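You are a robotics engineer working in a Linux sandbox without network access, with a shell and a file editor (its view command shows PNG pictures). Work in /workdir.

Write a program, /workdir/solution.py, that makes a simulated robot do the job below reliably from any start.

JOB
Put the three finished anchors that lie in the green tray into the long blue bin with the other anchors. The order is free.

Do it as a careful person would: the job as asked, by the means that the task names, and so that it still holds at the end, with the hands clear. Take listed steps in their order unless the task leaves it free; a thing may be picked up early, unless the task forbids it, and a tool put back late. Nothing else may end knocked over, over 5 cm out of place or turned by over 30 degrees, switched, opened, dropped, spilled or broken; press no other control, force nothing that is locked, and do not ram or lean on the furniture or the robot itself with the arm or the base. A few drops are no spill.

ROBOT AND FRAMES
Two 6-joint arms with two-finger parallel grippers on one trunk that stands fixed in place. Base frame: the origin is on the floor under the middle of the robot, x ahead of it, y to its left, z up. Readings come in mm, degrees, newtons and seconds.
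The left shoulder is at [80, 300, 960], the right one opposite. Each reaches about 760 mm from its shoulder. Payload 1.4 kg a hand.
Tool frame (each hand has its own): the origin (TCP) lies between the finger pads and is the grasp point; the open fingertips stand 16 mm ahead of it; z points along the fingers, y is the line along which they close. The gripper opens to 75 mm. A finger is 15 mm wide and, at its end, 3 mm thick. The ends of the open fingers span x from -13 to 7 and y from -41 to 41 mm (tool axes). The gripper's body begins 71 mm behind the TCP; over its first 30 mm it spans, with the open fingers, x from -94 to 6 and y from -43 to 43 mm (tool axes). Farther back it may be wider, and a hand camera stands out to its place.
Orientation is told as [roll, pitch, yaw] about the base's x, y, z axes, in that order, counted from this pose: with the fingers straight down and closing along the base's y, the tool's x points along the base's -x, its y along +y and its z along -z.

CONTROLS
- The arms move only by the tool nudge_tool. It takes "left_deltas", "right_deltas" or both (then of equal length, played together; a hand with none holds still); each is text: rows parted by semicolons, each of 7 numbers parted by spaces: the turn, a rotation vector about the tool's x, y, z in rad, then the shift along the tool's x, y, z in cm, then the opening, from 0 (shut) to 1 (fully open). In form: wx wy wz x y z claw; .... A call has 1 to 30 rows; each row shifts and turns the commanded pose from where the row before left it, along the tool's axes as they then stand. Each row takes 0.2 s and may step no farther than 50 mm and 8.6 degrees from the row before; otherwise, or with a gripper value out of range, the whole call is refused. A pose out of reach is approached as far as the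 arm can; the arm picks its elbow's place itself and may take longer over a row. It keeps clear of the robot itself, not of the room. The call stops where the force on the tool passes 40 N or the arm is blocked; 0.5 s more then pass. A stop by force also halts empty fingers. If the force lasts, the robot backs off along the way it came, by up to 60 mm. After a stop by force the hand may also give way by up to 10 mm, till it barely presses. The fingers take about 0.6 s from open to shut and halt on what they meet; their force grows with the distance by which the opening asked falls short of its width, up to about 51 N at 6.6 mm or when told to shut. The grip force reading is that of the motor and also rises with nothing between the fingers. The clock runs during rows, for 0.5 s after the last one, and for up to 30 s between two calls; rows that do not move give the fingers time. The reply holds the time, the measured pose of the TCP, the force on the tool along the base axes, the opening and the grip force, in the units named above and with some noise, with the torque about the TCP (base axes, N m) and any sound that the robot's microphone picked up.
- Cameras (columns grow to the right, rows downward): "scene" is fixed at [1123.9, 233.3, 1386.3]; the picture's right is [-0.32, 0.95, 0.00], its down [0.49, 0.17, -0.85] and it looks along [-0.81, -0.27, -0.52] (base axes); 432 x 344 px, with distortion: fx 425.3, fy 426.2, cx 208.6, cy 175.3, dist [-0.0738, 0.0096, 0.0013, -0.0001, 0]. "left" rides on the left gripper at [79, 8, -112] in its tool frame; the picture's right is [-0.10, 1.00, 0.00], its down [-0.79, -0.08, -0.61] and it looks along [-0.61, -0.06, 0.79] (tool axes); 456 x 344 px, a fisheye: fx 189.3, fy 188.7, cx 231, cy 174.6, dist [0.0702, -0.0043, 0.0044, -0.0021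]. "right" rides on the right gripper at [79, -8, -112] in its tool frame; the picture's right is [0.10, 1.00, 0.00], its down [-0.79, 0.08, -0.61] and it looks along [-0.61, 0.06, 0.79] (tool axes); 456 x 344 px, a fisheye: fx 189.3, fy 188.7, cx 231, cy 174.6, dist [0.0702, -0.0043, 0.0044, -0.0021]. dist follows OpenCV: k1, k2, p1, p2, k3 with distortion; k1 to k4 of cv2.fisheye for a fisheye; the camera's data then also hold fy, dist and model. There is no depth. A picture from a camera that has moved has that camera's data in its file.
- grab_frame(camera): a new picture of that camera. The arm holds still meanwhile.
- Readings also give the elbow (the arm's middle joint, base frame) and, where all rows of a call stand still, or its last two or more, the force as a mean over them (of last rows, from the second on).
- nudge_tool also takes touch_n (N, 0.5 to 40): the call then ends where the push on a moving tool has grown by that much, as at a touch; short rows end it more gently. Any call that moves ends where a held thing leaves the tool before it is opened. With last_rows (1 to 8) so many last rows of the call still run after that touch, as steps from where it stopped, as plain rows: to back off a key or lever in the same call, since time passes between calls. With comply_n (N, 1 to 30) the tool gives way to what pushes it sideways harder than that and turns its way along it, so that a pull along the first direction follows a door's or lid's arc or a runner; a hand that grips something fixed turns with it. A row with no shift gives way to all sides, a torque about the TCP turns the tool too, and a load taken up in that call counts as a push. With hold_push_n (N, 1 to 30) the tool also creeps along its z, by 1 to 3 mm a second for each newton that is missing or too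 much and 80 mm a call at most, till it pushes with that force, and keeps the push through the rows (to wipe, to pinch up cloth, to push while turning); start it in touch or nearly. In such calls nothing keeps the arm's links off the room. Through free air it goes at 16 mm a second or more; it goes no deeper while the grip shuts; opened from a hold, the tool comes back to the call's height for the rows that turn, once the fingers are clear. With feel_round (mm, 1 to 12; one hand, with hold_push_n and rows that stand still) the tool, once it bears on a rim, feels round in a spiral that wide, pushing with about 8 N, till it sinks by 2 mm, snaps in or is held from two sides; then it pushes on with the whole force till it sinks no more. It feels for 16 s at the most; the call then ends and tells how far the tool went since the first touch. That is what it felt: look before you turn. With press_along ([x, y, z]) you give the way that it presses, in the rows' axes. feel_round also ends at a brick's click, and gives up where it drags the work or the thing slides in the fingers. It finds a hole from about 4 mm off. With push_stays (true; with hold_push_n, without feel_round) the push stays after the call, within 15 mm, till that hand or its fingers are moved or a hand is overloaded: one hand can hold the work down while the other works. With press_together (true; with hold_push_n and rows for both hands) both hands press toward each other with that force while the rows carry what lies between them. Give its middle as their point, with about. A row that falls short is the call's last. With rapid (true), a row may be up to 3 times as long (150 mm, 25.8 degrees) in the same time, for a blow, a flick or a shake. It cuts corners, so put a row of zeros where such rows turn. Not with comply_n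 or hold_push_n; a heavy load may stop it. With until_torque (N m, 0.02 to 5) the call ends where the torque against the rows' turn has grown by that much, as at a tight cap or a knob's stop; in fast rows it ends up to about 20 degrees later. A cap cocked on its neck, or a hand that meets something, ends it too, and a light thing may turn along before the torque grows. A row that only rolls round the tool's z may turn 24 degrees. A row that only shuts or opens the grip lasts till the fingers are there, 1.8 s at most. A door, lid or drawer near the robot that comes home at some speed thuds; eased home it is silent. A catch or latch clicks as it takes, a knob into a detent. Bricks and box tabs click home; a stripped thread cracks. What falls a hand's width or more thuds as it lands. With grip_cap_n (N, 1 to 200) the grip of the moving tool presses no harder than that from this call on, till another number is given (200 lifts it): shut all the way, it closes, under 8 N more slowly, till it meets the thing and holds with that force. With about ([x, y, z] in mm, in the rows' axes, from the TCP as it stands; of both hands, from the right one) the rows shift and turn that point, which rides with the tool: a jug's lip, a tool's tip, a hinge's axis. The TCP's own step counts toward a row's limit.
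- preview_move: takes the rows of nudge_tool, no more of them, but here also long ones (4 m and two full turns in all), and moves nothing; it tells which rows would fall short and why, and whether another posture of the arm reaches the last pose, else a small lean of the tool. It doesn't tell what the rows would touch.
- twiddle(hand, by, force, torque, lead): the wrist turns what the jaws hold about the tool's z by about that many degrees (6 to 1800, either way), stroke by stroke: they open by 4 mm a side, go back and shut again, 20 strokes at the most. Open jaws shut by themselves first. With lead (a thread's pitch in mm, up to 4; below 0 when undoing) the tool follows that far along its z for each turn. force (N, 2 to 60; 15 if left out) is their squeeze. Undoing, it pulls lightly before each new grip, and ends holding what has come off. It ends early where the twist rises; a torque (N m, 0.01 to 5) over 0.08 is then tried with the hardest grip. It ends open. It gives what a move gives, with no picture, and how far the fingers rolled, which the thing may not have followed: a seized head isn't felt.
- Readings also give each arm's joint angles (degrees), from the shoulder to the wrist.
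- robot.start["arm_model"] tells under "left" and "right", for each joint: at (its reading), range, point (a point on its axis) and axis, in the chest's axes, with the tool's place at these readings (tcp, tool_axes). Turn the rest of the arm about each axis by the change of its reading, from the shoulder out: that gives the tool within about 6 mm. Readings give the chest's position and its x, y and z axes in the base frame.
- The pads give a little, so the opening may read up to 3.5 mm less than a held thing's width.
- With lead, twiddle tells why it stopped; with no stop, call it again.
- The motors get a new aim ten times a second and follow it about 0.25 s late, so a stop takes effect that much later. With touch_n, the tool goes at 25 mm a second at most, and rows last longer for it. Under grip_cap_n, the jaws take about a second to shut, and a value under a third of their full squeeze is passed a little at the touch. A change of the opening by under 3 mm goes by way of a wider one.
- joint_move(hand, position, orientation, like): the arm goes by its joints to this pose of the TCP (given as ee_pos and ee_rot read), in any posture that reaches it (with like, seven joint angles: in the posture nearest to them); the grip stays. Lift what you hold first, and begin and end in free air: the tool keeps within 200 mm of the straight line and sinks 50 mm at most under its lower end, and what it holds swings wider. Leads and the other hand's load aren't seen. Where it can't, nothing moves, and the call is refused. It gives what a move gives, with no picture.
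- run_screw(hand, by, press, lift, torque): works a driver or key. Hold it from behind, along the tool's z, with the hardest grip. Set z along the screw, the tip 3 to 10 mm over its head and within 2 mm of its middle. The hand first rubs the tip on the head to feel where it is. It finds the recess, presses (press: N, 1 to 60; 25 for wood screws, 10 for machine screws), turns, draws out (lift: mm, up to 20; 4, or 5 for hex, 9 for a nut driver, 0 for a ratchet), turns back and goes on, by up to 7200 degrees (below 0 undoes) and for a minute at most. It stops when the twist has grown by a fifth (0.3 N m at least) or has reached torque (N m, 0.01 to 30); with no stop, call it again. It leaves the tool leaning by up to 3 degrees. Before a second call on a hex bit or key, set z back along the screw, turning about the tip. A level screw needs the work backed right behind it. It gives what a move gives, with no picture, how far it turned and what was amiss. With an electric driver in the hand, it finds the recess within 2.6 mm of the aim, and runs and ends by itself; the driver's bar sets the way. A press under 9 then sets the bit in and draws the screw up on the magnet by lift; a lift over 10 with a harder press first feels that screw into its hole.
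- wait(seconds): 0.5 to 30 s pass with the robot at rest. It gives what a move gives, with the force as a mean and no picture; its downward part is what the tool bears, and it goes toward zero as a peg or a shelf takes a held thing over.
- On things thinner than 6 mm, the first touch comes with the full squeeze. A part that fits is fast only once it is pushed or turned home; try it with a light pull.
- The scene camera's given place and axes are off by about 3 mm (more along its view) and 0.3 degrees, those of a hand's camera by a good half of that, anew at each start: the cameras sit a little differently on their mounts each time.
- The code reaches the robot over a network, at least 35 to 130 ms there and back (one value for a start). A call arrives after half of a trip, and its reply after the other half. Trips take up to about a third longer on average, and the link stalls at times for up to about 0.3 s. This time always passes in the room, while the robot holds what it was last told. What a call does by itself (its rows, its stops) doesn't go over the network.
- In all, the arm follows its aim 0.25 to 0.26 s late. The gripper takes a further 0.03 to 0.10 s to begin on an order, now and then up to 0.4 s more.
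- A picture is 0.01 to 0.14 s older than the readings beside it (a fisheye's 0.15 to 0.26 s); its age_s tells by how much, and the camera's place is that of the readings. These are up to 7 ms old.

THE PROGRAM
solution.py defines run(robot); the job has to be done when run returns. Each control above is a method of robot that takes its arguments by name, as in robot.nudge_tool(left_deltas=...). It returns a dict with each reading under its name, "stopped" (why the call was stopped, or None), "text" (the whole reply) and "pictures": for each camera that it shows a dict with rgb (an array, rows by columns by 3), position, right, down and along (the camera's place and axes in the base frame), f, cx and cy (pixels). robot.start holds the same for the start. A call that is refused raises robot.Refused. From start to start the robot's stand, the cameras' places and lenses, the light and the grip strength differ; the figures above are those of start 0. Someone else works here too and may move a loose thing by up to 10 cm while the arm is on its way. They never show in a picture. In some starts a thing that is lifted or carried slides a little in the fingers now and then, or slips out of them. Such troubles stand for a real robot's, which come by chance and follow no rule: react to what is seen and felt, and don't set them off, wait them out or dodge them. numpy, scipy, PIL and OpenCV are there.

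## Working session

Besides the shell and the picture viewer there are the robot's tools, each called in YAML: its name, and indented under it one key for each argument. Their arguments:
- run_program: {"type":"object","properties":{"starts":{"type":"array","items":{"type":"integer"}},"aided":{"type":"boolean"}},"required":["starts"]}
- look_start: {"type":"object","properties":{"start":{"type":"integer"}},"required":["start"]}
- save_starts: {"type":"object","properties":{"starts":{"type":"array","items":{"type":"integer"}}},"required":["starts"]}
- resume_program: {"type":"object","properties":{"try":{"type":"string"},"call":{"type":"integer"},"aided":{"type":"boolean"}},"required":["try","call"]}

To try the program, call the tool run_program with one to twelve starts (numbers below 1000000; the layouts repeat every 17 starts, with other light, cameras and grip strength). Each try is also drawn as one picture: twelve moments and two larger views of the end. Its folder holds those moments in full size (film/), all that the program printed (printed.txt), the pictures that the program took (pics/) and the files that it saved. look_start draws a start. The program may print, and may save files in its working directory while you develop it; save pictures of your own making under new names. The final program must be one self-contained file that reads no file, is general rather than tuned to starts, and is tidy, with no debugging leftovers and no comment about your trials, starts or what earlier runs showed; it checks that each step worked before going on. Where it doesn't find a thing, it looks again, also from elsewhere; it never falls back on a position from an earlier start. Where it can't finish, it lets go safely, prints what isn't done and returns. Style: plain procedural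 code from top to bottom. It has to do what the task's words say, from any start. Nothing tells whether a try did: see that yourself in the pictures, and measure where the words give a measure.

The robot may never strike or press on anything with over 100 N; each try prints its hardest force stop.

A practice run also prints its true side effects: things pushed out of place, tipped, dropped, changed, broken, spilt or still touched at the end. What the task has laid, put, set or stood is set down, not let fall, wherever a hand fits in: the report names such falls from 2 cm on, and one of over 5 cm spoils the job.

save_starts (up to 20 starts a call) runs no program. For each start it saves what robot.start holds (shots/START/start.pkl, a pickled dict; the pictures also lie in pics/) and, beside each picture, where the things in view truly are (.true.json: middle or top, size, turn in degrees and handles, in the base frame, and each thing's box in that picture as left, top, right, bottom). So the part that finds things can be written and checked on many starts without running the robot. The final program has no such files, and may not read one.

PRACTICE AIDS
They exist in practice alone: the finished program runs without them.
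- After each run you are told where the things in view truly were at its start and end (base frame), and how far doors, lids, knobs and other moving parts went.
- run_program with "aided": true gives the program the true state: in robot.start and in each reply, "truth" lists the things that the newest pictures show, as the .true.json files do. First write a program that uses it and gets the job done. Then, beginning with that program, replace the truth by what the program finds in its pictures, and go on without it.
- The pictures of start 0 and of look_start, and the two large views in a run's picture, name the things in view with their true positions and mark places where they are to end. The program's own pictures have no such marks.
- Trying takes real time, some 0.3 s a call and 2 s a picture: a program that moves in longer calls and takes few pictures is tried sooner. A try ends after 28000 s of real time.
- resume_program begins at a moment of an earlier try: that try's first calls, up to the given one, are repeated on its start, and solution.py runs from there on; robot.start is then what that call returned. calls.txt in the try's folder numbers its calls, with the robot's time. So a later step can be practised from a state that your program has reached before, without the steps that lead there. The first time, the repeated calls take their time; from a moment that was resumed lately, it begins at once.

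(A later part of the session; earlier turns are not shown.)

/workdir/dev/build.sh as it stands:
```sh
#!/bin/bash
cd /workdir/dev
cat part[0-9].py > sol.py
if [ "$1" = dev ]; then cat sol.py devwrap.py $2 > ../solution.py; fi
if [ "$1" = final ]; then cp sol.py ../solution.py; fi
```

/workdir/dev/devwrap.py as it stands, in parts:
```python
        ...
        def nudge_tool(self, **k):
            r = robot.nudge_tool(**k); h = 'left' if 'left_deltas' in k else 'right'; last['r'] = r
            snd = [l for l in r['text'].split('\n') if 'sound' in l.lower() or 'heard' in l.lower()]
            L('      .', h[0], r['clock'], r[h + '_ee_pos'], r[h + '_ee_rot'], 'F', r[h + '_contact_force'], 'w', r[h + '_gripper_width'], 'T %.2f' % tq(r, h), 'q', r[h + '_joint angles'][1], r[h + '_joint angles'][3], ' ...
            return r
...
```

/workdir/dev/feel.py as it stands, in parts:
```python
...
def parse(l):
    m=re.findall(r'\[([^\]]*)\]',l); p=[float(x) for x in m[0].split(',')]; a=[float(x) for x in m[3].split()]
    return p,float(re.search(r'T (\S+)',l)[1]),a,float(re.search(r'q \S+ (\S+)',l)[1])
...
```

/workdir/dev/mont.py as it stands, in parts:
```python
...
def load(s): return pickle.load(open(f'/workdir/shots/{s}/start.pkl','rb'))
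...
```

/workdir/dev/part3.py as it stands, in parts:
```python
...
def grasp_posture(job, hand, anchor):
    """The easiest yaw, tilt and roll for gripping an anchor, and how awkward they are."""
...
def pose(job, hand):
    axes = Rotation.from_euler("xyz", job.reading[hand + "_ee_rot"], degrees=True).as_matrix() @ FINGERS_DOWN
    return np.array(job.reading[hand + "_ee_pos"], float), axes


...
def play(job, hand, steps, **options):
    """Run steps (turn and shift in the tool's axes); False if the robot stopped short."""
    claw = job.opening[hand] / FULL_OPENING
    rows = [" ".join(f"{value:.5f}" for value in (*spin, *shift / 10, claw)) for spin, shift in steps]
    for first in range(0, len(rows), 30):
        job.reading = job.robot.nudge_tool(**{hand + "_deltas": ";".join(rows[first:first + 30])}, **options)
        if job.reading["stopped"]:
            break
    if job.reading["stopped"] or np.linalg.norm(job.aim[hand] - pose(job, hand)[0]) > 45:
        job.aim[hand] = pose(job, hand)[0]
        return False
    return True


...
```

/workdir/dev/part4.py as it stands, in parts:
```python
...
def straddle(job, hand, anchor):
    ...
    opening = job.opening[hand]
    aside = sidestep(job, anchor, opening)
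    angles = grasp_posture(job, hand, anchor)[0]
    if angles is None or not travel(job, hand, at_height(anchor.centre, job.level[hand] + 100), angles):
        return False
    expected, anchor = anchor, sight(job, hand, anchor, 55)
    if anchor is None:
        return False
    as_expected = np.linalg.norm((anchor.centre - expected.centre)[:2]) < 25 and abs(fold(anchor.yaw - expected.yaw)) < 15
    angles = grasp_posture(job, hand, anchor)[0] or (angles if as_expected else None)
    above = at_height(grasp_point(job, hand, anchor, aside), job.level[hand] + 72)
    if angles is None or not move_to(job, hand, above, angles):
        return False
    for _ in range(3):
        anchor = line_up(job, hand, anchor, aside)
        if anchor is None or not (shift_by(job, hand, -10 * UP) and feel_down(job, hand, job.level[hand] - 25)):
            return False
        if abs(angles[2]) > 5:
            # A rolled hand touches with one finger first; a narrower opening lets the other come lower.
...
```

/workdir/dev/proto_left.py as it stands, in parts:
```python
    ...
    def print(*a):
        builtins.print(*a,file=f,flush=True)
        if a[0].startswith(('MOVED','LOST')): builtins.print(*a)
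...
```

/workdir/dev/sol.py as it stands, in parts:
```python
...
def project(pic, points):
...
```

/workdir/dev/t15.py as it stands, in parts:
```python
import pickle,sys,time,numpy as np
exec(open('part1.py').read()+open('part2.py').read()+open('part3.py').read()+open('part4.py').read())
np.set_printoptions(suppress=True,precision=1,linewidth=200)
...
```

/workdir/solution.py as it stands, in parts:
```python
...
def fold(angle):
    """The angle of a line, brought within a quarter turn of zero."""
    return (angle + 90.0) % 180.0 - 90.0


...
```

```bash
cd /workdir/dev && mkdir -p bak3 && cp part?.py bak3/ && python3 - <<'E'
s=open('part4.py').read()
old='''    as_expected = np.linalg.norm((anchor.centre - expected.centre)[:2]) < 25 and abs(fold(anchor.yaw - expected.yaw)) < 15
    angles = grasp_posture(job, hand, anchor)[0] or (angles if as_expected else None)
'''
new='''    shifted = np.linalg.norm((anchor.centre - expected.centre)[:2]) > 25 or abs(fold(anchor.yaw - expected.yaw)) > 15
    angles = grasp_posture(job, hand, anchor)[0] or (None if shifted else angles)
'''
assert old in s
open('part4.py','w').write(s.replace(old,new))
s=open('part3.py').read()
old='''    for first in range(0, len(rows), 30):
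        job.reading = job.robot.nudge_tool(**{hand + "_deltas": ";".join(rows[first:first + 30])}, **options)
        if job.reading["stopped"]:
            break
    if job.reading["stopped"] or np.linalg.norm(job.aim[hand] - pose(job, hand)[0]) > 45:
'''
new='''    stopped = False
    for first in range(0, len(rows), 30):
        try:
            job.reading = job.robot.nudge_tool(**{hand + "_deltas": ";".join(rows[first:first + 30])}, **options)
            stopped = bool(job.reading["stopped"])
        except job.robot.Refused:
            stopped = True
        if stopped:
            break
    if stopped or np.linalg.norm(job.aim[hand] - pose(job, hand)[0]) > 45:
'''
assert old in s
open('part3.py','w').write(s.replace(old,new))
E
./build.sh final && awk 'length>120{print FILENAME": "FNR": "length}' ../solution.py; python3 -c "import ast;ast.parse(open('/workdir/solution.py').read())" && tail -5 ../solution.py && grep -n "HOOK\|pickle\|open(" ../solution.py
```

```text
    missing = max(ANCHORS - job.stowed - job.slipped_in, len(job.anchors))
    if missing > 0:
        print(f"Not done: {missing} of the {ANCHORS} anchors did not get into the bin.")
    else:
        print(f"Done: {job.stowed} anchors set down in the bin, {job.slipped_in} slipped into it.")
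```

run_program:
  starts: [301,302,303,304,305,306,307,308,309,310,311,312]

```text
start 301: the program ran to its end; ended at 313 s after 327 calls; force stops 0; side effects: none; picture: runs/026_start301/film.png
truly, at the start (base frame, mm): finished anchor middle [442.0, 197.0, 763.0], turned -134.0 degrees; finished anchor middle [481.0, 156.0, 763.0], turned 45.0 degrees; finished anchor middle [519.0, 108.0, 763.0], turned 98.0 degrees; finished anchor middle [444.0, -228.0, 791.0], turned 95.0 degrees; finished anchor middle [482.0, -245.0, 793.0], turned 6.0 degrees; finished anchor middle [441.0, -230.0, 773.0], turned -120.0 degrees; finished anchor middle [493.0, -228.0, 806.0], turned -134.0 degrees; finished anchor middle [458.0, -201.0, 798.0], turned 166.0 degrees; finished anchor middle [398.0, -186.0, 781.0], turned 136.0 degrees; finished anchor middle [518.0, -299.0, 798.0], turned -146.0 degrees; finished anchor middle [492.0, -236.0, 784.0], turned -164.0 degrees; finished anchor middle [417.0, -174.0, 791.0], turned 1.0 degrees; finished anchor middle [528.0, -269.0, 809.0], turned 52.0 degrees; blue fabric bin middle [503.0, -226.0, 806.0], turned -135.0 degrees; finished anchor middle [478.0, -179.0, 806.0], turned 52.0 degrees; finished anchor middle [528.0, -266.0, 788.0], turned -133.0 degrees
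truly, at the end (base frame, mm): finished anchor middle [458.0, -203.0, 811.0], turned -35.0 degrees; finished anchor middle [518.0, -241.0, 820.0], turned 46.0 degrees; finished anchor middle [514.0, -212.0, 809.0], turned -128.0 degrees; finished anchor middle [443.0, -229.0, 791.0], turned 109.0 degrees; finished anchor middle [518.0, -300.0, 797.0], turned -146.0 degrees; finished anchor middle [441.0, -230.0, 773.0], turned -120.0 degrees; finished anchor middle [482.0, -244.0, 793.0], turned 4.0 degrees; finished anchor middle [398.0, -186.0, 781.0], turned 134.0 degrees; finished anchor middle [492.0, -226.0, 805.0], turned -138.0 degrees; finished anchor middle [528.0, -270.0, 808.0], turned 53.0 degrees; finished anchor middle [514.0, -293.0, 763.0], turned -123.0 degrees; finished anchor middle [458.0, -202.0, 795.0], turned 172.0 degrees; finished anchor middle [542.0, -301.0, 789.0], turned -1.0 degrees; finished anchor middle [415.0, -174.0, 790.0], turned 1.0 degrees; finished anchor middle [492.0, -235.0, 783.0], turned -167.0 degrees; finished anchor middle [529.0, -266.0, 788.0], turned -134.0 degrees
Done: 3 anchors set down in the bin, 0 slipped into it.

start 302: the program ran to its end; ended at 369 s after 337 calls; force stops 0; side effects: none; picture: runs/026_start302/film.png
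truly, at the start (base frame, mm): finished anchor middle [513.0, 197.0, 763.0], turned -134.0 degrees; finished anchor middle [552.0, 156.0, 763.0], turned 45.0 degrees; finished anchor middle [590.0, 108.0, 763.0], turned 98.0 degrees; finished anchor middle [515.0, -228.0, 791.0], turned 95.0 degrees; finished anchor middle [469.0, -186.0, 781.0], turned 136.0 degrees; finished anchor middle [512.0, -230.0, 773.0], turned -120.0 degrees; finished anchor middle [487.0, -174.0, 791.0], turned 1.0 degrees; finished anchor middle [529.0, -201.0, 798.0], turned 166.0 degrees; finished anchor middle [553.0, -245.0, 793.0], turned 6.0 degrees; finished anchor middle [490.0, -184.0, 763.0], turned -131.0 degrees; finished anchor middle [563.0, -228.0, 806.0], turned -134.0 degrees; finished anchor middle [500.0, -157.0, 784.0], turned 60.0 degrees; finished anchor middle [563.0, -236.0, 784.0], turned -164.0 degrees; finished anchor middle [549.0, -179.0, 806.0], turned 52.0 degrees; finished anchor middle [589.0, -299.0, 798.0], turned -146.0 degrees; blue fabric bin middle [574.0, -226.0, 806.0], turned -135.0 degrees
truly, at the end (base frame, mm): finished anchor middle [566.0, -207.0, 808.0], turned -121.0 degrees; finished anchor middle [584.0, -239.0, 819.0], turned -135.0 degrees; finished anchor middle [513.0, -205.0, 800.0], turned 42.0 degrees; finished anchor middle [513.0, -230.0, 791.0], turned 148.0 degrees; finished anchor middle [468.0, -186.0, 781.0], turned 134.0 degrees; finished anchor middle [485.0, -174.0, 789.0], turned 3.0 degrees; finished anchor middle [551.0, -244.0, 793.0], turned 3.0 degrees; finished anchor middle [588.0, -300.0, 797.0], turned -144.0 degrees; finished anchor middle [529.0, -202.0, 796.0], turned 169.0 degrees; finished anchor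 middle [560.0, -230.0, 806.0], turned -136.0 degrees; finished anchor middle [490.0, -184.0, 763.0], turned -131.0 degrees; finished anchor middle [598.0, -270.0, 807.0], turned 49.0 degrees; finished anchor middle [613.0, -301.0, 789.0], turned -2.0 degrees; finished anchor middle [499.0, -157.0, 784.0], turned 58.0 degrees; blue fabric bin middle [574.0, -226.0, 806.0], turned -135.0 degrees; finished anchor middle [599.0, -266.0, 788.0], turned -133.0 degrees
Done: 3 anchors set down in the bin, 0 slipped into it.

start 303: the program ran to its end; ended at 370 s after 316 calls; force stops 0; side effects: none; picture: runs/026_start303/film.png
truly, at the start (base frame, mm): finished anchor middle [513.0, 197.0, 763.0], turned -134.0 degrees; finished anchor middle [552.0, 156.0, 763.0], turned 45.0 degrees; finished anchor middle [590.0, 108.0, 763.0], turned 98.0 degrees; finished anchor middle [515.0, -228.0, 791.0], turned 95.0 degrees; finished anchor middle [469.0, -186.0, 781.0], turned 136.0 degrees; finished anchor middle [487.0, -174.0, 791.0], turned 1.0 degrees; finished anchor middle [529.0, -201.0, 798.0], turned 166.0 degrees; finished anchor middle [553.0, -245.0, 793.0], turned 6.0 degrees; finished anchor middle [563.0, -228.0, 806.0], turned -134.0 degrees; finished anchor middle [589.0, -299.0, 798.0], turned -146.0 degrees; blue fabric bin middle [574.0, -226.0, 806.0], turned -135.0 degrees; finished anchor middle [525.0, -141.0, 805.0], turned 72.0 degrees; finished anchor middle [599.0, -269.0, 809.0], turned 52.0 degrees; finished anchor middle [599.0, -266.0, 788.0], turned -133.0 degrees; green checking tray middle [552.0, 156.0, 758.0], turned -135.0 degrees; finished anchor middle [631.0, -229.0, 802.0], turned -118.0 degrees
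truly, at the end (base frame, mm): finished anchor middle [542.0, -193.0, 802.0], turned -109.0 degrees; finished anchor middle [619.0, -211.0, 811.0], turned -114.0 degrees; finished anchor middle [567.0, -218.0, 807.0], turned 67.0 degrees; finished anchor middle [514.0, -228.0, 790.0], turned 98.0 degrees; finished anchor middle [468.0, -186.0, 781.0], turned 134.0 degrees; finished anchor middle [553.0, -234.0, 805.0], turned -100.0 degrees; finished anchor middle [484.0, -173.0, 789.0], turned 5.0 degrees; finished anchor middle [552.0, -244.0, 793.0], turned 8.0 degrees; finished anchor middle [589.0, -299.0, 798.0], turned -146.0 degrees; finished anchor middle [598.0, -269.0, 808.0], turned 52.0 degrees; blue fabric bin middle [574.0, -226.0, 806.0], turned -135.0 degrees; finished anchor middle [642.0, -323.0, 786.0], turned 115.0 degrees; green checking tray middle [550.0, 156.0, 758.0], turned -135.0 degrees; finished anchor middle [674.0, -285.0, 786.0], turned -30.0 degrees; red box lid middle [717.0, -454.0, 819.0], turned -138.0 degrees; red gift box middle [717.0, -454.0, 791.0], turned -138.0 degrees
Done: 3 anchors set down in the bin, 0 slipped into it.

start 304: the program ran to its end; ended at 379 s after 322 calls; force stops 0; side effects: none; picture: runs/026_start304/film.png
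truly, at the start (base frame, mm): finished anchor middle [513.0, 197.0, 763.0], turned -134.0 degrees; finished anchor middle [552.0, 156.0, 763.0], turned 45.0 degrees; finished anchor middle [590.0, 108.0, 763.0], turned 98.0 degrees; finished anchor middle [469.0, -186.0, 781.0], turned 136.0 degrees; finished anchor middle [515.0, -228.0, 791.0], turned 95.0 degrees; finished anchor middle [553.0, -245.0, 793.0], turned 6.0 degrees; finished anchor middle [563.0, -228.0, 806.0], turned -134.0 degrees; finished anchor middle [549.0, -179.0, 806.0], turned 52.0 degrees; blue fabric bin middle [574.0, -226.0, 806.0], turned -135.0 degrees; finished anchor middle [589.0, -299.0, 798.0], turned -146.0 degrees; finished anchor middle [525.0, -141.0, 805.0], turned 72.0 degrees; finished anchor middle [599.0, -269.0, 809.0], turned 52.0 degrees; finished anchor middle [599.0, -266.0, 788.0], turned -133.0 degrees; green checking tray middle [552.0, 156.0, 758.0], turned -135.0 degrees; finished anchor middle [631.0, -229.0, 802.0], turned -118.0 degrees; finished anchor middle [622.0, -234.0, 790.0], turned -110.0 degrees
truly, at the end (base frame, mm): finished anchor middle [567.0, -223.0, 818.0], turned -120.0 degrees; finished anchor middle [606.0, -226.0, 813.0], turned -150.0 degrees; finished anchor middle [546.0, -196.0, 819.0], turned 76.0 degrees; finished anchor middle [515.0, -228.0, 790.0], turned 97.0 degrees; finished anchor middle [468.0, -186.0, 781.0], turned 135.0 degrees; finished anchor middle [552.0, -245.0, 793.0], turned 7.0 degrees; finished anchor middle [589.0, -299.0, 798.0], turned -146.0 degrees; finished anchor middle [529.0, -201.0, 797.0], turned 167.0 degrees; finished anchor middle [562.0, -228.0, 806.0], turned -132.0 degrees; finished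 anchor middle [599.0, -269.0, 808.0], turned 53.0 degrees; blue fabric bin middle [574.0, -226.0, 806.0], turned -135.0 degrees; finished anchor middle [642.0, -323.0, 786.0], turned 115.0 degrees; green checking tray middle [551.0, 156.0, 758.0], turned -135.0 degrees; finished anchor middle [674.0, -285.0, 786.0], turned -30.0 degrees; red box lid middle [717.0, -454.0, 819.0], turned -138.0 degrees; red gift box middle [717.0, -454.0, 791.0], turned -138.0 degrees
Done: 3 anchors set down in the bin, 0 slipped into it.

start 305: the program ran to its end; ended at 360 s after 321 calls; force stops 0; side effects: none; picture: runs/026_start305/film.png
truly, at the start (base frame, mm): finished anchor middle [513.0, 197.0, 763.0], turned -134.0 degrees; finished anchor middle [552.0, 156.0, 763.0], turned 45.0 degrees; finished anchor middle [590.0, 108.0, 763.0], turned 98.0 degrees; finished anchor middle [469.0, -186.0, 781.0], turned 136.0 degrees; finished anchor middle [515.0, -228.0, 791.0], turned 95.0 degrees; finished anchor middle [512.0, -230.0, 773.0], turned -120.0 degrees; finished anchor middle [487.0, -174.0, 791.0], turned 1.0 degrees; finished anchor middle [529.0, -201.0, 798.0], turned 166.0 degrees; finished anchor middle [553.0, -245.0, 793.0], turned 6.0 degrees; finished anchor middle [490.0, -184.0, 763.0], turned -131.0 degrees; finished anchor middle [563.0, -228.0, 806.0], turned -134.0 degrees; finished anchor middle [500.0, -157.0, 784.0], turned 60.0 degrees; finished anchor middle [563.0, -236.0, 784.0], turned -164.0 degrees; finished anchor middle [549.0, -179.0, 806.0], turned 52.0 degrees; blue fabric bin middle [574.0, -226.0, 806.0], turned -135.0 degrees; finished anchor middle [589.0, -299.0, 798.0], turned -146.0 degrees
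truly, at the end (base frame, mm): finished anchor middle [521.0, -206.0, 809.0], turned -67.0 degrees; finished anchor middle [594.0, -244.0, 822.0], turned 98.0 degrees; finished anchor middle [565.0, -215.0, 811.0], turned 166.0 degrees; finished anchor middle [514.0, -229.0, 790.0], turned 100.0 degrees; finished anchor middle [468.0, -186.0, 781.0], turned 131.0 degrees; finished anchor middle [512.0, -230.0, 773.0], turned -120.0 degrees; finished anchor middle [552.0, -245.0, 793.0], turned 9.0 degrees; finished anchor middle [486.0, -174.0, 790.0], turned 0.0 degrees; finished anchor middle [589.0, -299.0, 798.0], turned -146.0 degrees; finished anchor middle [528.0, -200.0, 796.0], turned 166.0 degrees; finished anchor middle [554.0, -225.0, 804.0], turned -157.0 degrees; finished anchor middle [490.0, -184.0, 763.0], turned -131.0 degrees; finished anchor middle [563.0, -235.0, 783.0], turned -167.0 degrees; finished anchor middle [599.0, -270.0, 808.0], turned 52.0 degrees; finished anchor middle [612.0, -301.0, 789.0], turned -2.0 degrees; blue fabric bin middle [574.0, -226.0, 806.0], turned -135.0 degrees
Done: 3 anchors set down in the bin, 0 slipped into it.

start 306: the program ran to its end; ended at 354 s after 317 calls; force stops 0; side effects: none; picture: runs/026_start306/film.png
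truly, at the start (base frame, mm): finished anchor middle [477.0, 232.0, 763.0], turned -134.0 degrees; finished anchor middle [517.0, 191.0, 763.0], turned 45.0 degrees; finished anchor middle [554.0, 143.0, 763.0], turned 98.0 degrees; finished anchor middle [479.0, -193.0, 791.0], turned 95.0 degrees; finished anchor middle [518.0, -210.0, 793.0], turned 6.0 degrees; finished anchor middle [433.0, -151.0, 781.0], turned 136.0 degrees; finished anchor middle [553.0, -263.0, 798.0], turned -146.0 degrees; finished anchor middle [494.0, -166.0, 798.0], turned 166.0 degrees; finished anchor middle [528.0, -192.0, 806.0], turned -134.0 degrees; finished anchor middle [452.0, -138.0, 791.0], turned 1.0 degrees; finished anchor middle [528.0, -200.0, 784.0], turned -164.0 degrees; finished anchor middle [563.0, -234.0, 809.0], turned 52.0 degrees; blue fabric bin middle [539.0, -191.0, 806.0], turned -135.0 degrees; finished anchor middle [564.0, -231.0, 788.0], turned -133.0 degrees; finished anchor middle [577.0, -265.0, 789.0], turned -1.0 degrees; green checking tray middle [516.0, 191.0, 758.0], turned -135.0 degrees
truly, at the end (base frame, mm): finished anchor middle [486.0, -164.0, 802.0], turned -59.0 degrees; finished anchor middle [546.0, -205.0, 817.0], turned -117.0 degrees; finished anchor middle [533.0, -172.0, 809.0], turned 103.0 degrees; finished anchor middle [479.0, -193.0, 790.0], turned 103.0 degrees; finished anchor middle [552.0, -266.0, 796.0], turned -143.0 degrees; finished anchor middle [516.0, -208.0, 793.0], turned 1.0 degrees; finished anchor middle [433.0, -151.0, 781.0], turned 132.0 degrees; finished anchor middle [558.0, -239.0, 799.0], turned 49.0 degrees; finished anchor middle [524.0, -194.0, 804.0], turned -147.0 degrees; finished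 anchor middle [577.0, -266.0, 789.0], turned -1.0 degrees; finished anchor middle [450.0, -139.0, 790.0], turned 1.0 degrees; finished anchor middle [496.0, -164.0, 792.0], turned 166.0 degrees; finished anchor middle [527.0, -200.0, 783.0], turned -167.0 degrees; finished anchor middle [564.0, -231.0, 788.0], turned -134.0 degrees; finished anchor middle [455.0, -149.0, 763.0], turned -132.0 degrees; blue fabric bin middle [539.0, -191.0, 806.0], turned -135.0 degrees
Done: 3 anchors set down in the bin, 0 slipped into it.

start 307: the program ran to its end; ended at 330 s after 327 calls; force stops 0; side effects: none; picture: runs/026_start307/film.png
truly, at the start (base frame, mm): finished anchor middle [442.0, 197.0, 763.0], turned -134.0 degrees; finished anchor middle [481.0, 156.0, 763.0], turned 45.0 degrees; finished anchor middle [519.0, 108.0, 763.0], turned 98.0 degrees; finished anchor middle [444.0, -228.0, 791.0], turned 95.0 degrees; finished anchor middle [482.0, -245.0, 793.0], turned 6.0 degrees; finished anchor middle [441.0, -230.0, 773.0], turned -120.0 degrees; finished anchor middle [493.0, -228.0, 806.0], turned -134.0 degrees; finished anchor middle [458.0, -201.0, 798.0], turned 166.0 degrees; finished anchor middle [518.0, -299.0, 798.0], turned -146.0 degrees; finished anchor middle [398.0, -186.0, 781.0], turned 136.0 degrees; finished anchor middle [492.0, -236.0, 784.0], turned -164.0 degrees; finished anchor middle [528.0, -269.0, 809.0], turned 52.0 degrees; finished anchor middle [417.0, -174.0, 791.0], turned 1.0 degrees; blue fabric bin middle [503.0, -226.0, 806.0], turned -135.0 degrees; finished anchor middle [514.0, -293.0, 763.0], turned -123.0 degrees; finished anchor middle [528.0, -266.0, 788.0], turned -133.0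 degrees
truly, at the end (base frame, mm): finished anchor middle [452.0, -195.0, 803.0], turned 68.0 degrees; finished anchor middle [517.0, -245.0, 810.0], turned 52.0 degrees; finished anchor middle [510.0, -212.0, 804.0], turned -159.0 degrees; finished anchor middle [444.0, -229.0, 790.0], turned 97.0 degrees; finished anchor middle [517.0, -301.0, 797.0], turned -143.0 degrees; finished anchor middle [478.0, -233.0, 805.0], turned 47.0 degrees; finished anchor middle [480.0, -243.0, 793.0], turned 3.0 degrees; finished anchor middle [398.0, -186.0, 781.0], turned 128.0 degrees; finished anchor middle [528.0, -271.0, 807.0], turned 52.0 degrees; finished anchor middle [514.0, -293.0, 763.0], turned -123.0 degrees; finished anchor middle [542.0, -301.0, 789.0], turned 0.0 degrees; finished anchor middle [461.0, -199.0, 791.0], turned 167.0 degrees; finished anchor middle [415.0, -175.0, 790.0], turned -1.0 degrees; finished anchor middle [529.0, -267.0, 788.0], turned -135.0 degrees; blue fabric bin middle [504.0, -226.0, 806.0], turned -135.0 degrees; finished anchor middle [420.0, -184.0, 763.0], turned -132.0 degrees
Done: 3 anchors set down in the bin, 0 slipped into it.

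start 308: the program ran to its end; ended at 362 s after 305 calls; force stops 0; side effects: none; picture: runs/026_start308/film.png
truly, at the start (base frame, mm): finished anchor middle [513.0, 197.0, 763.0], turned -134.0 degrees; blue fabric bin top [574.0, -226.0, 754.0], turned -135.0 degrees; finished anchor middle [552.0, 156.0, 763.0], turned 45.0 degrees; finished anchor middle [590.0, 108.0, 763.0], turned 98.0 degrees; finished anchor middle [515.0, -228.0, 791.0], turned 95.0 degrees; finished anchor middle [469.0, -186.0, 781.0], turned 136.0 degrees; finished anchor middle [512.0, -230.0, 773.0], turned -120.0 degrees; finished anchor middle [487.0, -174.0, 791.0], turned 1.0 degrees; finished anchor middle [529.0, -201.0, 798.0], turned 166.0 degrees; finished anchor middle [553.0, -245.0, 793.0], turned 6.0 degrees; finished anchor middle [490.0, -184.0, 763.0], turned -131.0 degrees; finished anchor middle [563.0, -228.0, 806.0], turned -134.0 degrees; finished anchor middle [500.0, -157.0, 784.0], turned 60.0 degrees; finished anchor middle [563.0, -236.0, 784.0], turned -164.0 degrees; finished anchor middle [549.0, -179.0, 806.0], turned 52.0 degrees; finished anchor middle [589.0, -299.0, 798.0], turned -146.0 degrees
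truly, at the end (base frame, mm): finished anchor middle [514.0, -185.0, 807.0], turned -75.0 degrees; blue fabric bin top [574.0, -226.0, 754.0], turned -135.0 degrees; finished anchor middle [581.0, -239.0, 816.0], turned 27.0 degrees; finished anchor middle [568.0, -207.0, 808.0], turned -159.0 degrees; finished anchor middle [514.0, -229.0, 791.0], turned 111.0 degrees; finished anchor middle [468.0, -186.0, 781.0], turned 132.0 degrees; finished anchor middle [512.0, -230.0, 773.0], turned -120.0 degrees; finished anchor middle [486.0, -174.0, 789.0], turned -1.0 degrees; finished anchor middle [551.0, -244.0, 793.0], turned 1.0 degrees; finished anchor middle [588.0, -300.0, 797.0], turned -142.0 degrees; finished anchor middle [529.0, -202.0, 796.0], turned 170.0 degrees; finished anchor middle [557.0, -229.0, 805.0], turned -146.0 degrees; finished anchor middle [490.0, -184.0, 763.0], turned -132.0 degrees; finished anchor middle [593.0, -274.0, 799.0], turned 52.0 degrees; finished anchor middle [563.0, -235.0, 783.0], turned -167.0 degrees; finished anchor middle [613.0, -301.0, 789.0], turned -2.0 degrees
Done: 3 anchors set down in the bin, 0 slipped into it.

start 309: the program ran to its end; ended at 372 s after 335 calls; force stops 0; side effects: none; picture: runs/026_start309/film.png
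truly, at the start (base frame, mm): finished anchor middle [477.0, 232.0, 763.0], turned -134.0 degrees; finished anchor middle [517.0, 191.0, 763.0], turned 45.0 degrees; finished anchor middle [554.0, 143.0, 763.0], turned 98.0 degrees; finished anchor middle [479.0, -193.0, 791.0], turned 95.0 degrees; finished anchor middle [477.0, -195.0, 773.0], turned -120.0 degrees; finished anchor middle [518.0, -210.0, 793.0], turned 6.0 degrees; finished anchor middle [433.0, -151.0, 781.0], turned 136.0 degrees; finished anchor middle [553.0, -263.0, 798.0], turned -146.0 degrees; finished anchor middle [494.0, -166.0, 798.0], turned 166.0 degrees; finished anchor middle [528.0, -192.0, 806.0], turned -134.0 degrees; finished anchor middle [516.0, -210.0, 763.0], turned -122.0 degrees; finished anchor middle [452.0, -138.0, 791.0], turned 1.0 degrees; finished anchor middle [514.0, -197.0, 774.0], turned -51.0 degrees; finished anchor middle [528.0, -200.0, 784.0], turned -164.0 degrees; finished anchor middle [549.0, -257.0, 763.0], turned -123.0 degrees; finished anchor middle [563.0, -234.0, 809.0], turned 52.0 degrees
truly, at the end (base frame, mm): finished anchor middle [487.0, -164.0, 801.0], turned 17.0 degrees; finished anchor middle [554.0, -159.0, 807.0], turned 27.0 degrees; finished anchor middle [559.0, -201.0, 815.0], turned -22.0 degrees; finished anchor middle [479.0, -193.0, 790.0], turned 94.0 degrees; finished anchor middle [553.0, -266.0, 797.0], turned -143.0 degrees; finished anchor middle [477.0, -195.0, 773.0], turned -119.0 degrees; finished anchor middle [516.0, -208.0, 792.0], turned 0.0 degrees; finished anchor middle [433.0, -151.0, 781.0], turned 131.0 degrees; finished anchor middle [549.0, -258.0, 763.0], turned -123.0 degrees; finished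 anchor middle [557.0, -238.0, 798.0], turned 53.0 degrees; finished anchor middle [523.0, -194.0, 802.0], turned -168.0 degrees; finished anchor middle [578.0, -266.0, 789.0], turned -1.0 degrees; finished anchor middle [451.0, -139.0, 789.0], turned -4.0 degrees; finished anchor middle [496.0, -164.0, 790.0], turned 168.0 degrees; finished anchor middle [527.0, -200.0, 782.0], turned -168.0 degrees; finished anchor middle [565.0, -232.0, 788.0], turned -134.0 degrees
Done: 3 anchors set down in the bin, 0 slipped into it.

start 310: the program ran to its end; ended at 322 s after 334 calls; force stops 0; side effects: none; picture: runs/026_start310/film.png
truly, at the start (base frame, mm): finished anchor middle [442.0, 197.0, 763.0], turned -134.0 degrees; finished anchor middle [481.0, 156.0, 763.0], turned 45.0 degrees; finished anchor middle [519.0, 108.0, 763.0], turned 98.0 degrees; finished anchor middle [444.0, -228.0, 791.0], turned 95.0 degrees; finished anchor middle [482.0, -245.0, 793.0], turned 6.0 degrees; finished anchor middle [441.0, -230.0, 773.0], turned -120.0 degrees; finished anchor middle [493.0, -228.0, 806.0], turned -134.0 degrees; finished anchor middle [458.0, -201.0, 798.0], turned 166.0 degrees; finished anchor middle [398.0, -186.0, 781.0], turned 136.0 degrees; finished anchor middle [518.0, -299.0, 798.0], turned -146.0 degrees; finished anchor middle [492.0, -236.0, 784.0], turned -164.0 degrees; finished anchor middle [417.0, -174.0, 791.0], turned 1.0 degrees; finished anchor middle [528.0, -269.0, 809.0], turned 52.0 degrees; blue fabric bin middle [503.0, -226.0, 806.0], turned -135.0 degrees; finished anchor middle [478.0, -179.0, 806.0], turned 52.0 degrees; finished anchor middle [419.0, -184.0, 763.0], turned -131.0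 degrees
truly, at the end (base frame, mm): finished anchor middle [451.0, -196.0, 802.0], turned 20.0 degrees; finished anchor middle [516.0, -245.0, 811.0], turned 135.0 degrees; finished anchor middle [509.0, -216.0, 803.0], turned 76.0 degrees; finished anchor middle [444.0, -229.0, 790.0], turned 100.0 degrees; finished anchor middle [517.0, -301.0, 797.0], turned -143.0 degrees; finished anchor middle [476.0, -234.0, 806.0], turned -51.0 degrees; finished anchor middle [481.0, -243.0, 792.0], turned 3.0 degrees; finished anchor middle [398.0, -186.0, 781.0], turned 125.0 degrees; finished anchor middle [522.0, -276.0, 799.0], turned 56.0 degrees; finished anchor middle [542.0, -301.0, 789.0], turned -2.0 degrees; finished anchor middle [460.0, -199.0, 791.0], turned 167.0 degrees; finished anchor middle [415.0, -174.0, 790.0], turned -2.0 degrees; finished anchor middle [529.0, -268.0, 788.0], turned -137.0 degrees; blue fabric bin middle [504.0, -226.0, 806.0], turned -135.0 degrees; finished anchor middle [420.0, -184.0, 763.0], turned -132.0 degrees; finished anchor middle [535.0, -251.0, 792.0], turned 92.0 degrees
Done: 3 anchors set down in the bin, 0 slipped into it.

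start 311: the program ran to its end; ended at 387 s after 325 calls; force stops 0; side effects: none; picture: runs/026_start311/film.png
truly, at the start (base frame, mm): finished anchor middle [513.0, 197.0, 763.0], turned -134.0 degrees; finished anchor middle [552.0, 156.0, 763.0], turned 45.0 degrees; finished anchor middle [590.0, 108.0, 763.0], turned 98.0 degrees; finished anchor middle [469.0, -186.0, 781.0], turned 136.0 degrees; finished anchor middle [515.0, -228.0, 791.0], turned 95.0 degrees; finished anchor middle [487.0, -174.0, 791.0], turned 1.0 degrees; finished anchor middle [529.0, -201.0, 798.0], turned 166.0 degrees; finished anchor middle [553.0, -245.0, 793.0], turned 6.0 degrees; finished anchor middle [563.0, -228.0, 806.0], turned -134.0 degrees; blue fabric bin middle [574.0, -226.0, 806.0], turned -135.0 degrees; finished anchor middle [589.0, -299.0, 798.0], turned -146.0 degrees; finished anchor middle [525.0, -141.0, 805.0], turned 72.0 degrees; finished anchor middle [599.0, -269.0, 809.0], turned 52.0 degrees; finished anchor middle [599.0, -266.0, 788.0], turned -133.0 degrees; finished anchor middle [612.0, -301.0, 789.0], turned -1.0 degrees; finished anchor middle [616.0, -290.0, 778.0], turned -9.0 degrees
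truly, at the end (base frame, mm): finished anchor middle [519.0, -217.0, 799.0], turned -64.0 degrees; finished anchor middle [591.0, -244.0, 821.0], turned 49.0 degrees; finished anchor middle [574.0, -212.0, 810.0], turned -134.0 degrees; finished anchor middle [515.0, -228.0, 790.0], turned 99.0 degrees; finished anchor middle [469.0, -186.0, 781.0], turned 135.0 degrees; finished anchor middle [486.0, -174.0, 790.0], turned 2.0 degrees; finished anchor middle [553.0, -245.0, 793.0], turned 4.0 degrees; finished anchor middle [589.0, -300.0, 798.0], turned -145.0 degrees; finished anchor middle [530.0, -201.0, 796.0], turned 173.0 degrees; finished anchor middle [563.0, -229.0, 806.0], turned -135.0 degrees; finished anchor middle [599.0, -270.0, 808.0], turned 52.0 degrees; finished anchor middle [613.0, -301.0, 789.0], turned -1.0 degrees; blue fabric bin middle [574.0, -226.0, 806.0], turned -135.0 degrees; finished anchor middle [599.0, -266.0, 788.0], turned -134.0 degrees; finished anchor middle [617.0, -290.0, 777.0], turned -9.0 degrees; finished anchor middle [642.0, -323.0, 786.0], turned 115.0 degrees
Done: 3 anchors set down in the bin, 0 slipped into it.

start 312: the program ran to its end; ended at 368 s after 319 calls; force stops 0; side effects: none; picture: runs/026_start312/film.png
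truly, at the start (base frame, mm): finished anchor middle [477.0, 232.0, 763.0], turned -134.0 degrees; finished anchor middle [517.0, 191.0, 763.0], turned 45.0 degrees; finished anchor middle [554.0, 143.0, 763.0], turned 98.0 degrees; finished anchor middle [479.0, -193.0, 791.0], turned 95.0 degrees; finished anchor middle [477.0, -195.0, 773.0], turned -120.0 degrees; finished anchor middle [518.0, -210.0, 793.0], turned 6.0 degrees; finished anchor middle [433.0, -151.0, 781.0], turned 136.0 degrees; finished anchor middle [494.0, -166.0, 798.0], turned 166.0 degrees; finished anchor middle [553.0, -263.0, 798.0], turned -146.0 degrees; finished anchor middle [528.0, -192.0, 806.0], turned -134.0 degrees; finished anchor middle [452.0, -138.0, 791.0], turned 1.0 degrees; finished anchor middle [528.0, -200.0, 784.0], turned -164.0 degrees; finished anchor middle [563.0, -234.0, 809.0], turned 52.0 degrees; blue fabric bin middle [539.0, -191.0, 806.0], turned -135.0 degrees; finished anchor middle [564.0, -231.0, 788.0], turned -133.0 degrees; finished anchor middle [577.0, -265.0, 789.0], turned -1.0 degrees
truly, at the end (base frame, mm): finished anchor middle [482.0, -179.0, 798.0], turned 16.0 degrees; finished anchor middle [556.0, -211.0, 823.0], turned -136.0 degrees; finished anchor middle [541.0, -178.0, 811.0], turned -129.0 degrees; finished anchor middle [479.0, -193.0, 790.0], turned 103.0 degrees; finished anchor middle [553.0, -264.0, 798.0], turned -146.0 degrees; finished anchor middle [518.0, -209.0, 793.0], turned 4.0 degrees; finished anchor middle [433.0, -150.0, 781.0], turned 137.0 degrees; finished anchor middle [577.0, -265.0, 789.0], turned -2.0 degrees; finished anchor middle [494.0, -166.0, 797.0], turned 170.0 degrees; finished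 anchor middle [563.0, -234.0, 808.0], turned 52.0 degrees; finished anchor middle [528.0, -192.0, 806.0], turned -134.0 degrees; finished anchor middle [450.0, -139.0, 790.0], turned -1.0 degrees; finished anchor middle [564.0, -231.0, 788.0], turned -133.0 degrees; finished anchor middle [455.0, -149.0, 763.0], turned -131.0 degrees; blue fabric bin middle [539.0, -191.0, 806.0], turned -135.0 degrees; finished anchor middle [606.0, -288.0, 786.0], turned 115.0 degrees
Done: 3 anchors set down in the bin, 0 slipped into it.
```

```bash
cd /workdir && ls runs/026_start310 runs/026_start310/film; python3 - <<'E'
import numpy as np
ends={301:((503,-226),[(458,-203,811),(518,-241,820),(514,-212,809)]),
302:((574,-226),[(566,-207,808),(584,-239,819),(513,-205,800)]),
303:((574,-226),[(542,-193,802),(619,-211,811),(567,-218,807)]),
304:((574,-226),[(567,-223,818),(606,-226,813),(546,-196,819)]),
305:((574,-226),[(521,-206,809),(594,-244,822),(565,-215,811)]),
306:((539,-191),[(486,-164,802),(546,-205,817),(533,-172,809)]),
307:((504,-226),[(452,-195,803),(517,-245,810),(510,-212,804)]),
308:((574,-226),[(514,-185,807),(581,-239,816),(568,-207,808)]),
309:((539,-191),[(487,-164,801),(554,-159,807),(559,-201,815)]),
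310:((504,-226),[(451,-196,802),(516,-245,811),(509,-216,803)]),
311:((574,-226),[(519,-217,799),(591,-244,821),(574,-212,810)]),
312:((539,-191),[(482,-179,798),(556,-211,823),(541,-178,811)])}
a=np.radians(-45);u=np.array([np.cos(a),np.sin(a)]);v=np.array([-u[1],u[0]])
for s,(c,ps) in ends.items():
    print(s,[(round((np.array(p[:2])-c)@u),round((np.array(p[:2])-c)@v),p[2]-859) for p in ps])
E
grep -il "fall\|fell\|thud" runs/026_*/*.txt
```

```text
runs/026_start310:
calls.txt
film
film.png
pics
printed.txt
solution.py

runs/026_start310/film:
00_0s.png
01_17s.png
02_39s.png
03_65s.png
04_87s.png
05_111s.png
06_123s.png
07_154s.png
08_193s.png
09_228s.png
10_284s.png
11_322s.png
301 [(-48, -16, -48), (21, 0, -39), (-2, 18, -50)]
302 [(-19, 8, -51), (16, -2, -40), (-58, -28, -59)]
303 [(-46, 1, -57), (21, 42, -48), (-11, 1, -52)]
304 [(-7, -3, -41), (23, 23, -46), (-41, 1, -40)]
305 [(-52, -23, -50), (27, 1, -37), (-14, 1, -48)]
306 [(-57, -18, -57), (15, -5, -42), (-18, 9, -50)]
307 [(-59, -15, -56), (23, -4, -49), (-6, 14, -55)]
308 [(-71, -13, -52), (14, -4, -43), (-18, 9, -51)]
309 [(-56, -18, -58), (-12, 33, -52), (21, 7, -44)]
310 [(-59, -16, -57), (22, -5, -48), (-4, 11, -56)]
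311 [(-45, -33, -60), (25, -1, -38), (-10, 10, -49)]
312 [(-49, -32, -61), (26, -2, -36), (-8, 11, -48)]
```

View /workdir/runs/026_start310/film.png

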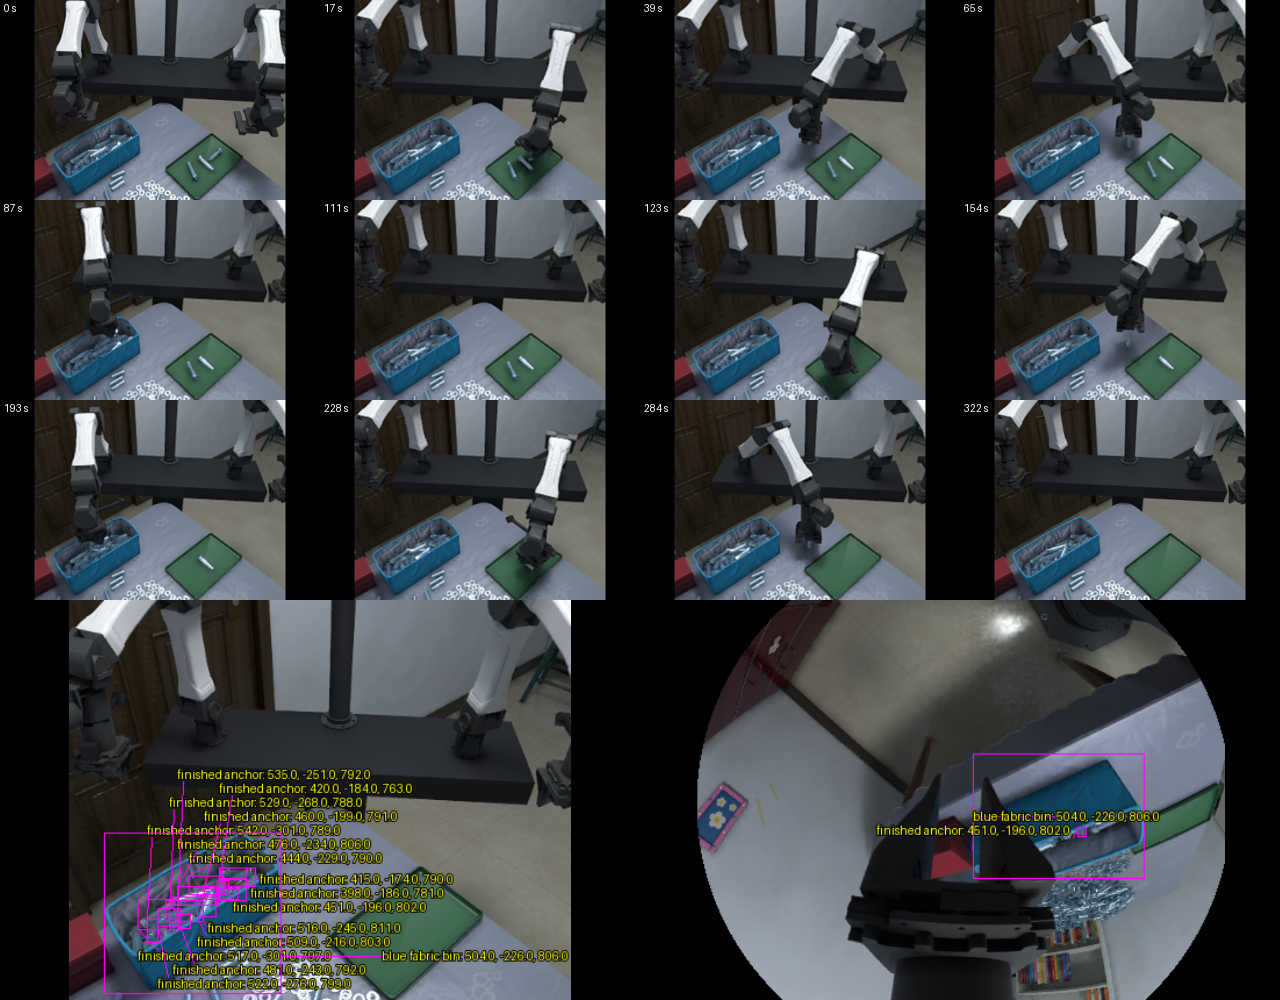

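```bash
cd /workdir && cmp solution.py runs/026_start312/solution.py && echo same && python3 - <<'E'
import glob
from PIL import Image, ImageDraw
ims=[]
for s in range(301,313):
    f=sorted(glob.glob(f'runs/026_start{s}/film/*.png'))[-1]
    im=Image.open(f).convert('RGB').resize((432,344)); ImageDraw.Draw(im).text((4,4),str(s),fill='yellow'); ims.append(im)
M=Image.new('RGB',(432*4,344*3))
for i,im in enumerate(ims): M.paste(im,(432*(i%4),344*(i//4)))
M.save('dev/final_ends.png')
E
cat runs/026_*/printed.txt | sort | uniq -c
```

```text
same
     12 Done: 3 anchors set down in the bin, 0 slipped into it.
```

View /workdir/dev/final_ends.png

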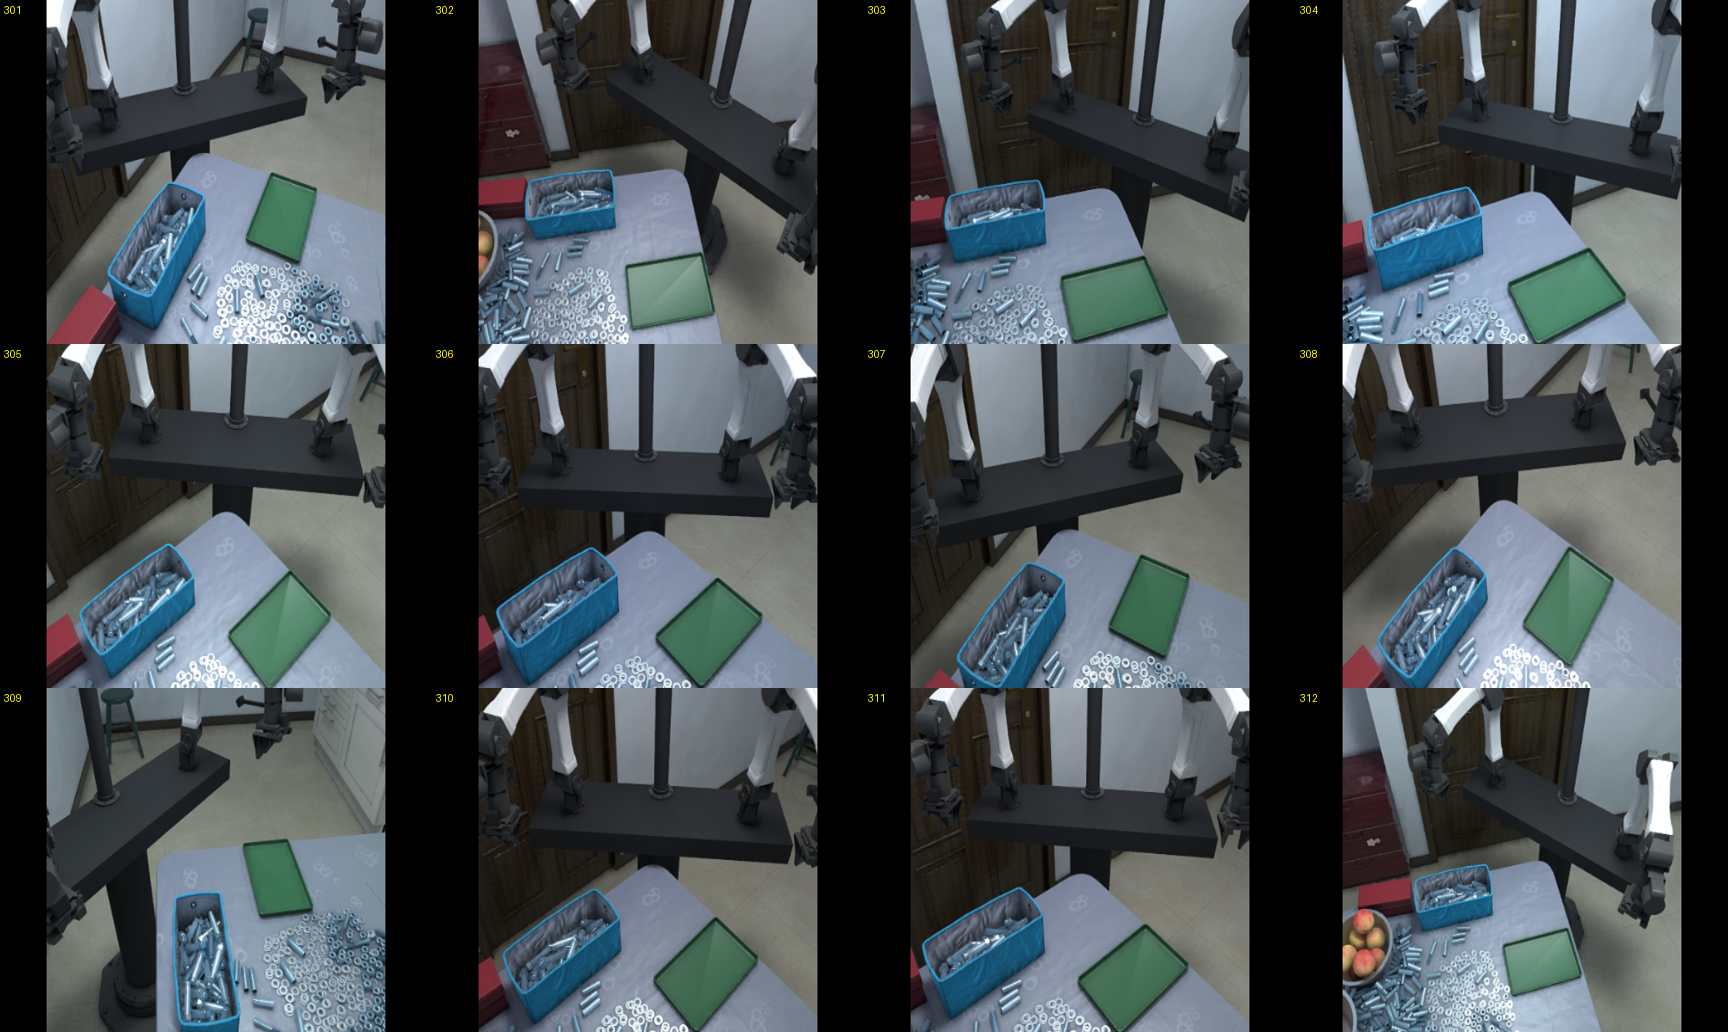

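```bash
cd /workdir && ls runs/026_start310/pics | grep scene; python3 - <<'E'
import glob, json, numpy as np, sys
from PIL import Image, ImageDraw
sys.path.insert(0,'dev'); import sol
cases={302:((515,-228,791),(513,-230,791)),303:((563,-228,806),(553,-234,805)),307:((493,-228,806),(478,-233,805)),309:((528,-192,806),(523,-194,802)),310:((493,-228,806),(476,-234,806))}
M=Image.new('RGB',(360*5,360*2))
for i,(s,ps) in enumerate(cases.items()):
    fs=sorted(glob.glob(f'runs/026_start{s}/pics/*scene.png'))
    for j,f in enumerate((fs[0],fs[-1])):
        c=json.load(open(f[:-4]+'.json')); c={k:(np.array(v) if isinstance(v,list) else v) for k,v in c.items()}
        u0,v0=sol.project(c,np.array(ps[0],float)); u,v=sol.project(c,np.array(ps[j],float))
        u0,v0=int(u0),int(v0)
        im=Image.open(f).convert('RGB').crop((u0-36,v0-36,u0+36,v0+36)).resize((360,360),Image.LANCZOS)
        d=ImageDraw.Draw(im); x,y=(u-u0+36.5)*5,(v-v0+36.5)*5; d.ellipse((x-4,y-4,x+4,y+4),outline='red'); d.text((4,4),f'{s} {"start end".split()[j]}',fill='yellow')
        M.paste(im,(360*i,360*j))
M.save('dev/heap_cmp.png')
E
python3 -c "
import json,glob
f=sorted(glob.glob('/workdir/shots/0/**/*scene*.true.json',recursive=True))[0]
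d=json.load(open(f)); d=d if isinstance(d,list) else d.get('things',d)
for t in d[:5]: print(t)"
```

```text
000_scene.json
000_scene.png
003_scene.json
003_scene.png
004_scene.json
004_scene.png
131_scene.json
131_scene.png
254_scene.json
254_scene.png
371_scene.json
371_scene.png
{'name': 'finished anchor', 'centre': [477.0, 232.0, 763.0], 'size': [21.0, 21.0, 75.0], 'yaw': -134.0, 'tilt': 87, 'foot_top_z': [748.0, 778.0], 'box': [295, 271, 327, 292]}
{'name': 'finished anchor', 'centre': [517.0, 191.0, 763.0], 'size': [21.0, 21.0, 75.0], 'yaw': 45.0, 'tilt': 86, 'foot_top_z': [750.0, 776.0], 'box': [276, 276, 303, 307]}
{'name': 'finished anchor', 'centre': [554.0, 143.0, 763.0], 'size': [21.0, 21.0, 75.0], 'yaw': 98.0, 'tilt': 87, 'foot_top_z': [748.0, 778.0], 'box': [254, 283, 268, 315]}
{'name': 'finished anchor', 'centre': [479.0, -193.0, 791.0], 'size': [21.0, 21.0, 75.0], 'yaw': 95.0, 'tilt': 76, 'foot_top_z': [769.0, 813.0], 'box': [105, 223, 137, 235]}
{'name': 'finished anchor', 'centre': [518.0, -210.0, 793.0], 'size': [21.0, 21.0, 75.0], 'yaw': 6.0, 'tilt': 100, 'foot_top_z': [772.0, 813.0], 'box': [92, 232, 106, 236]}
```

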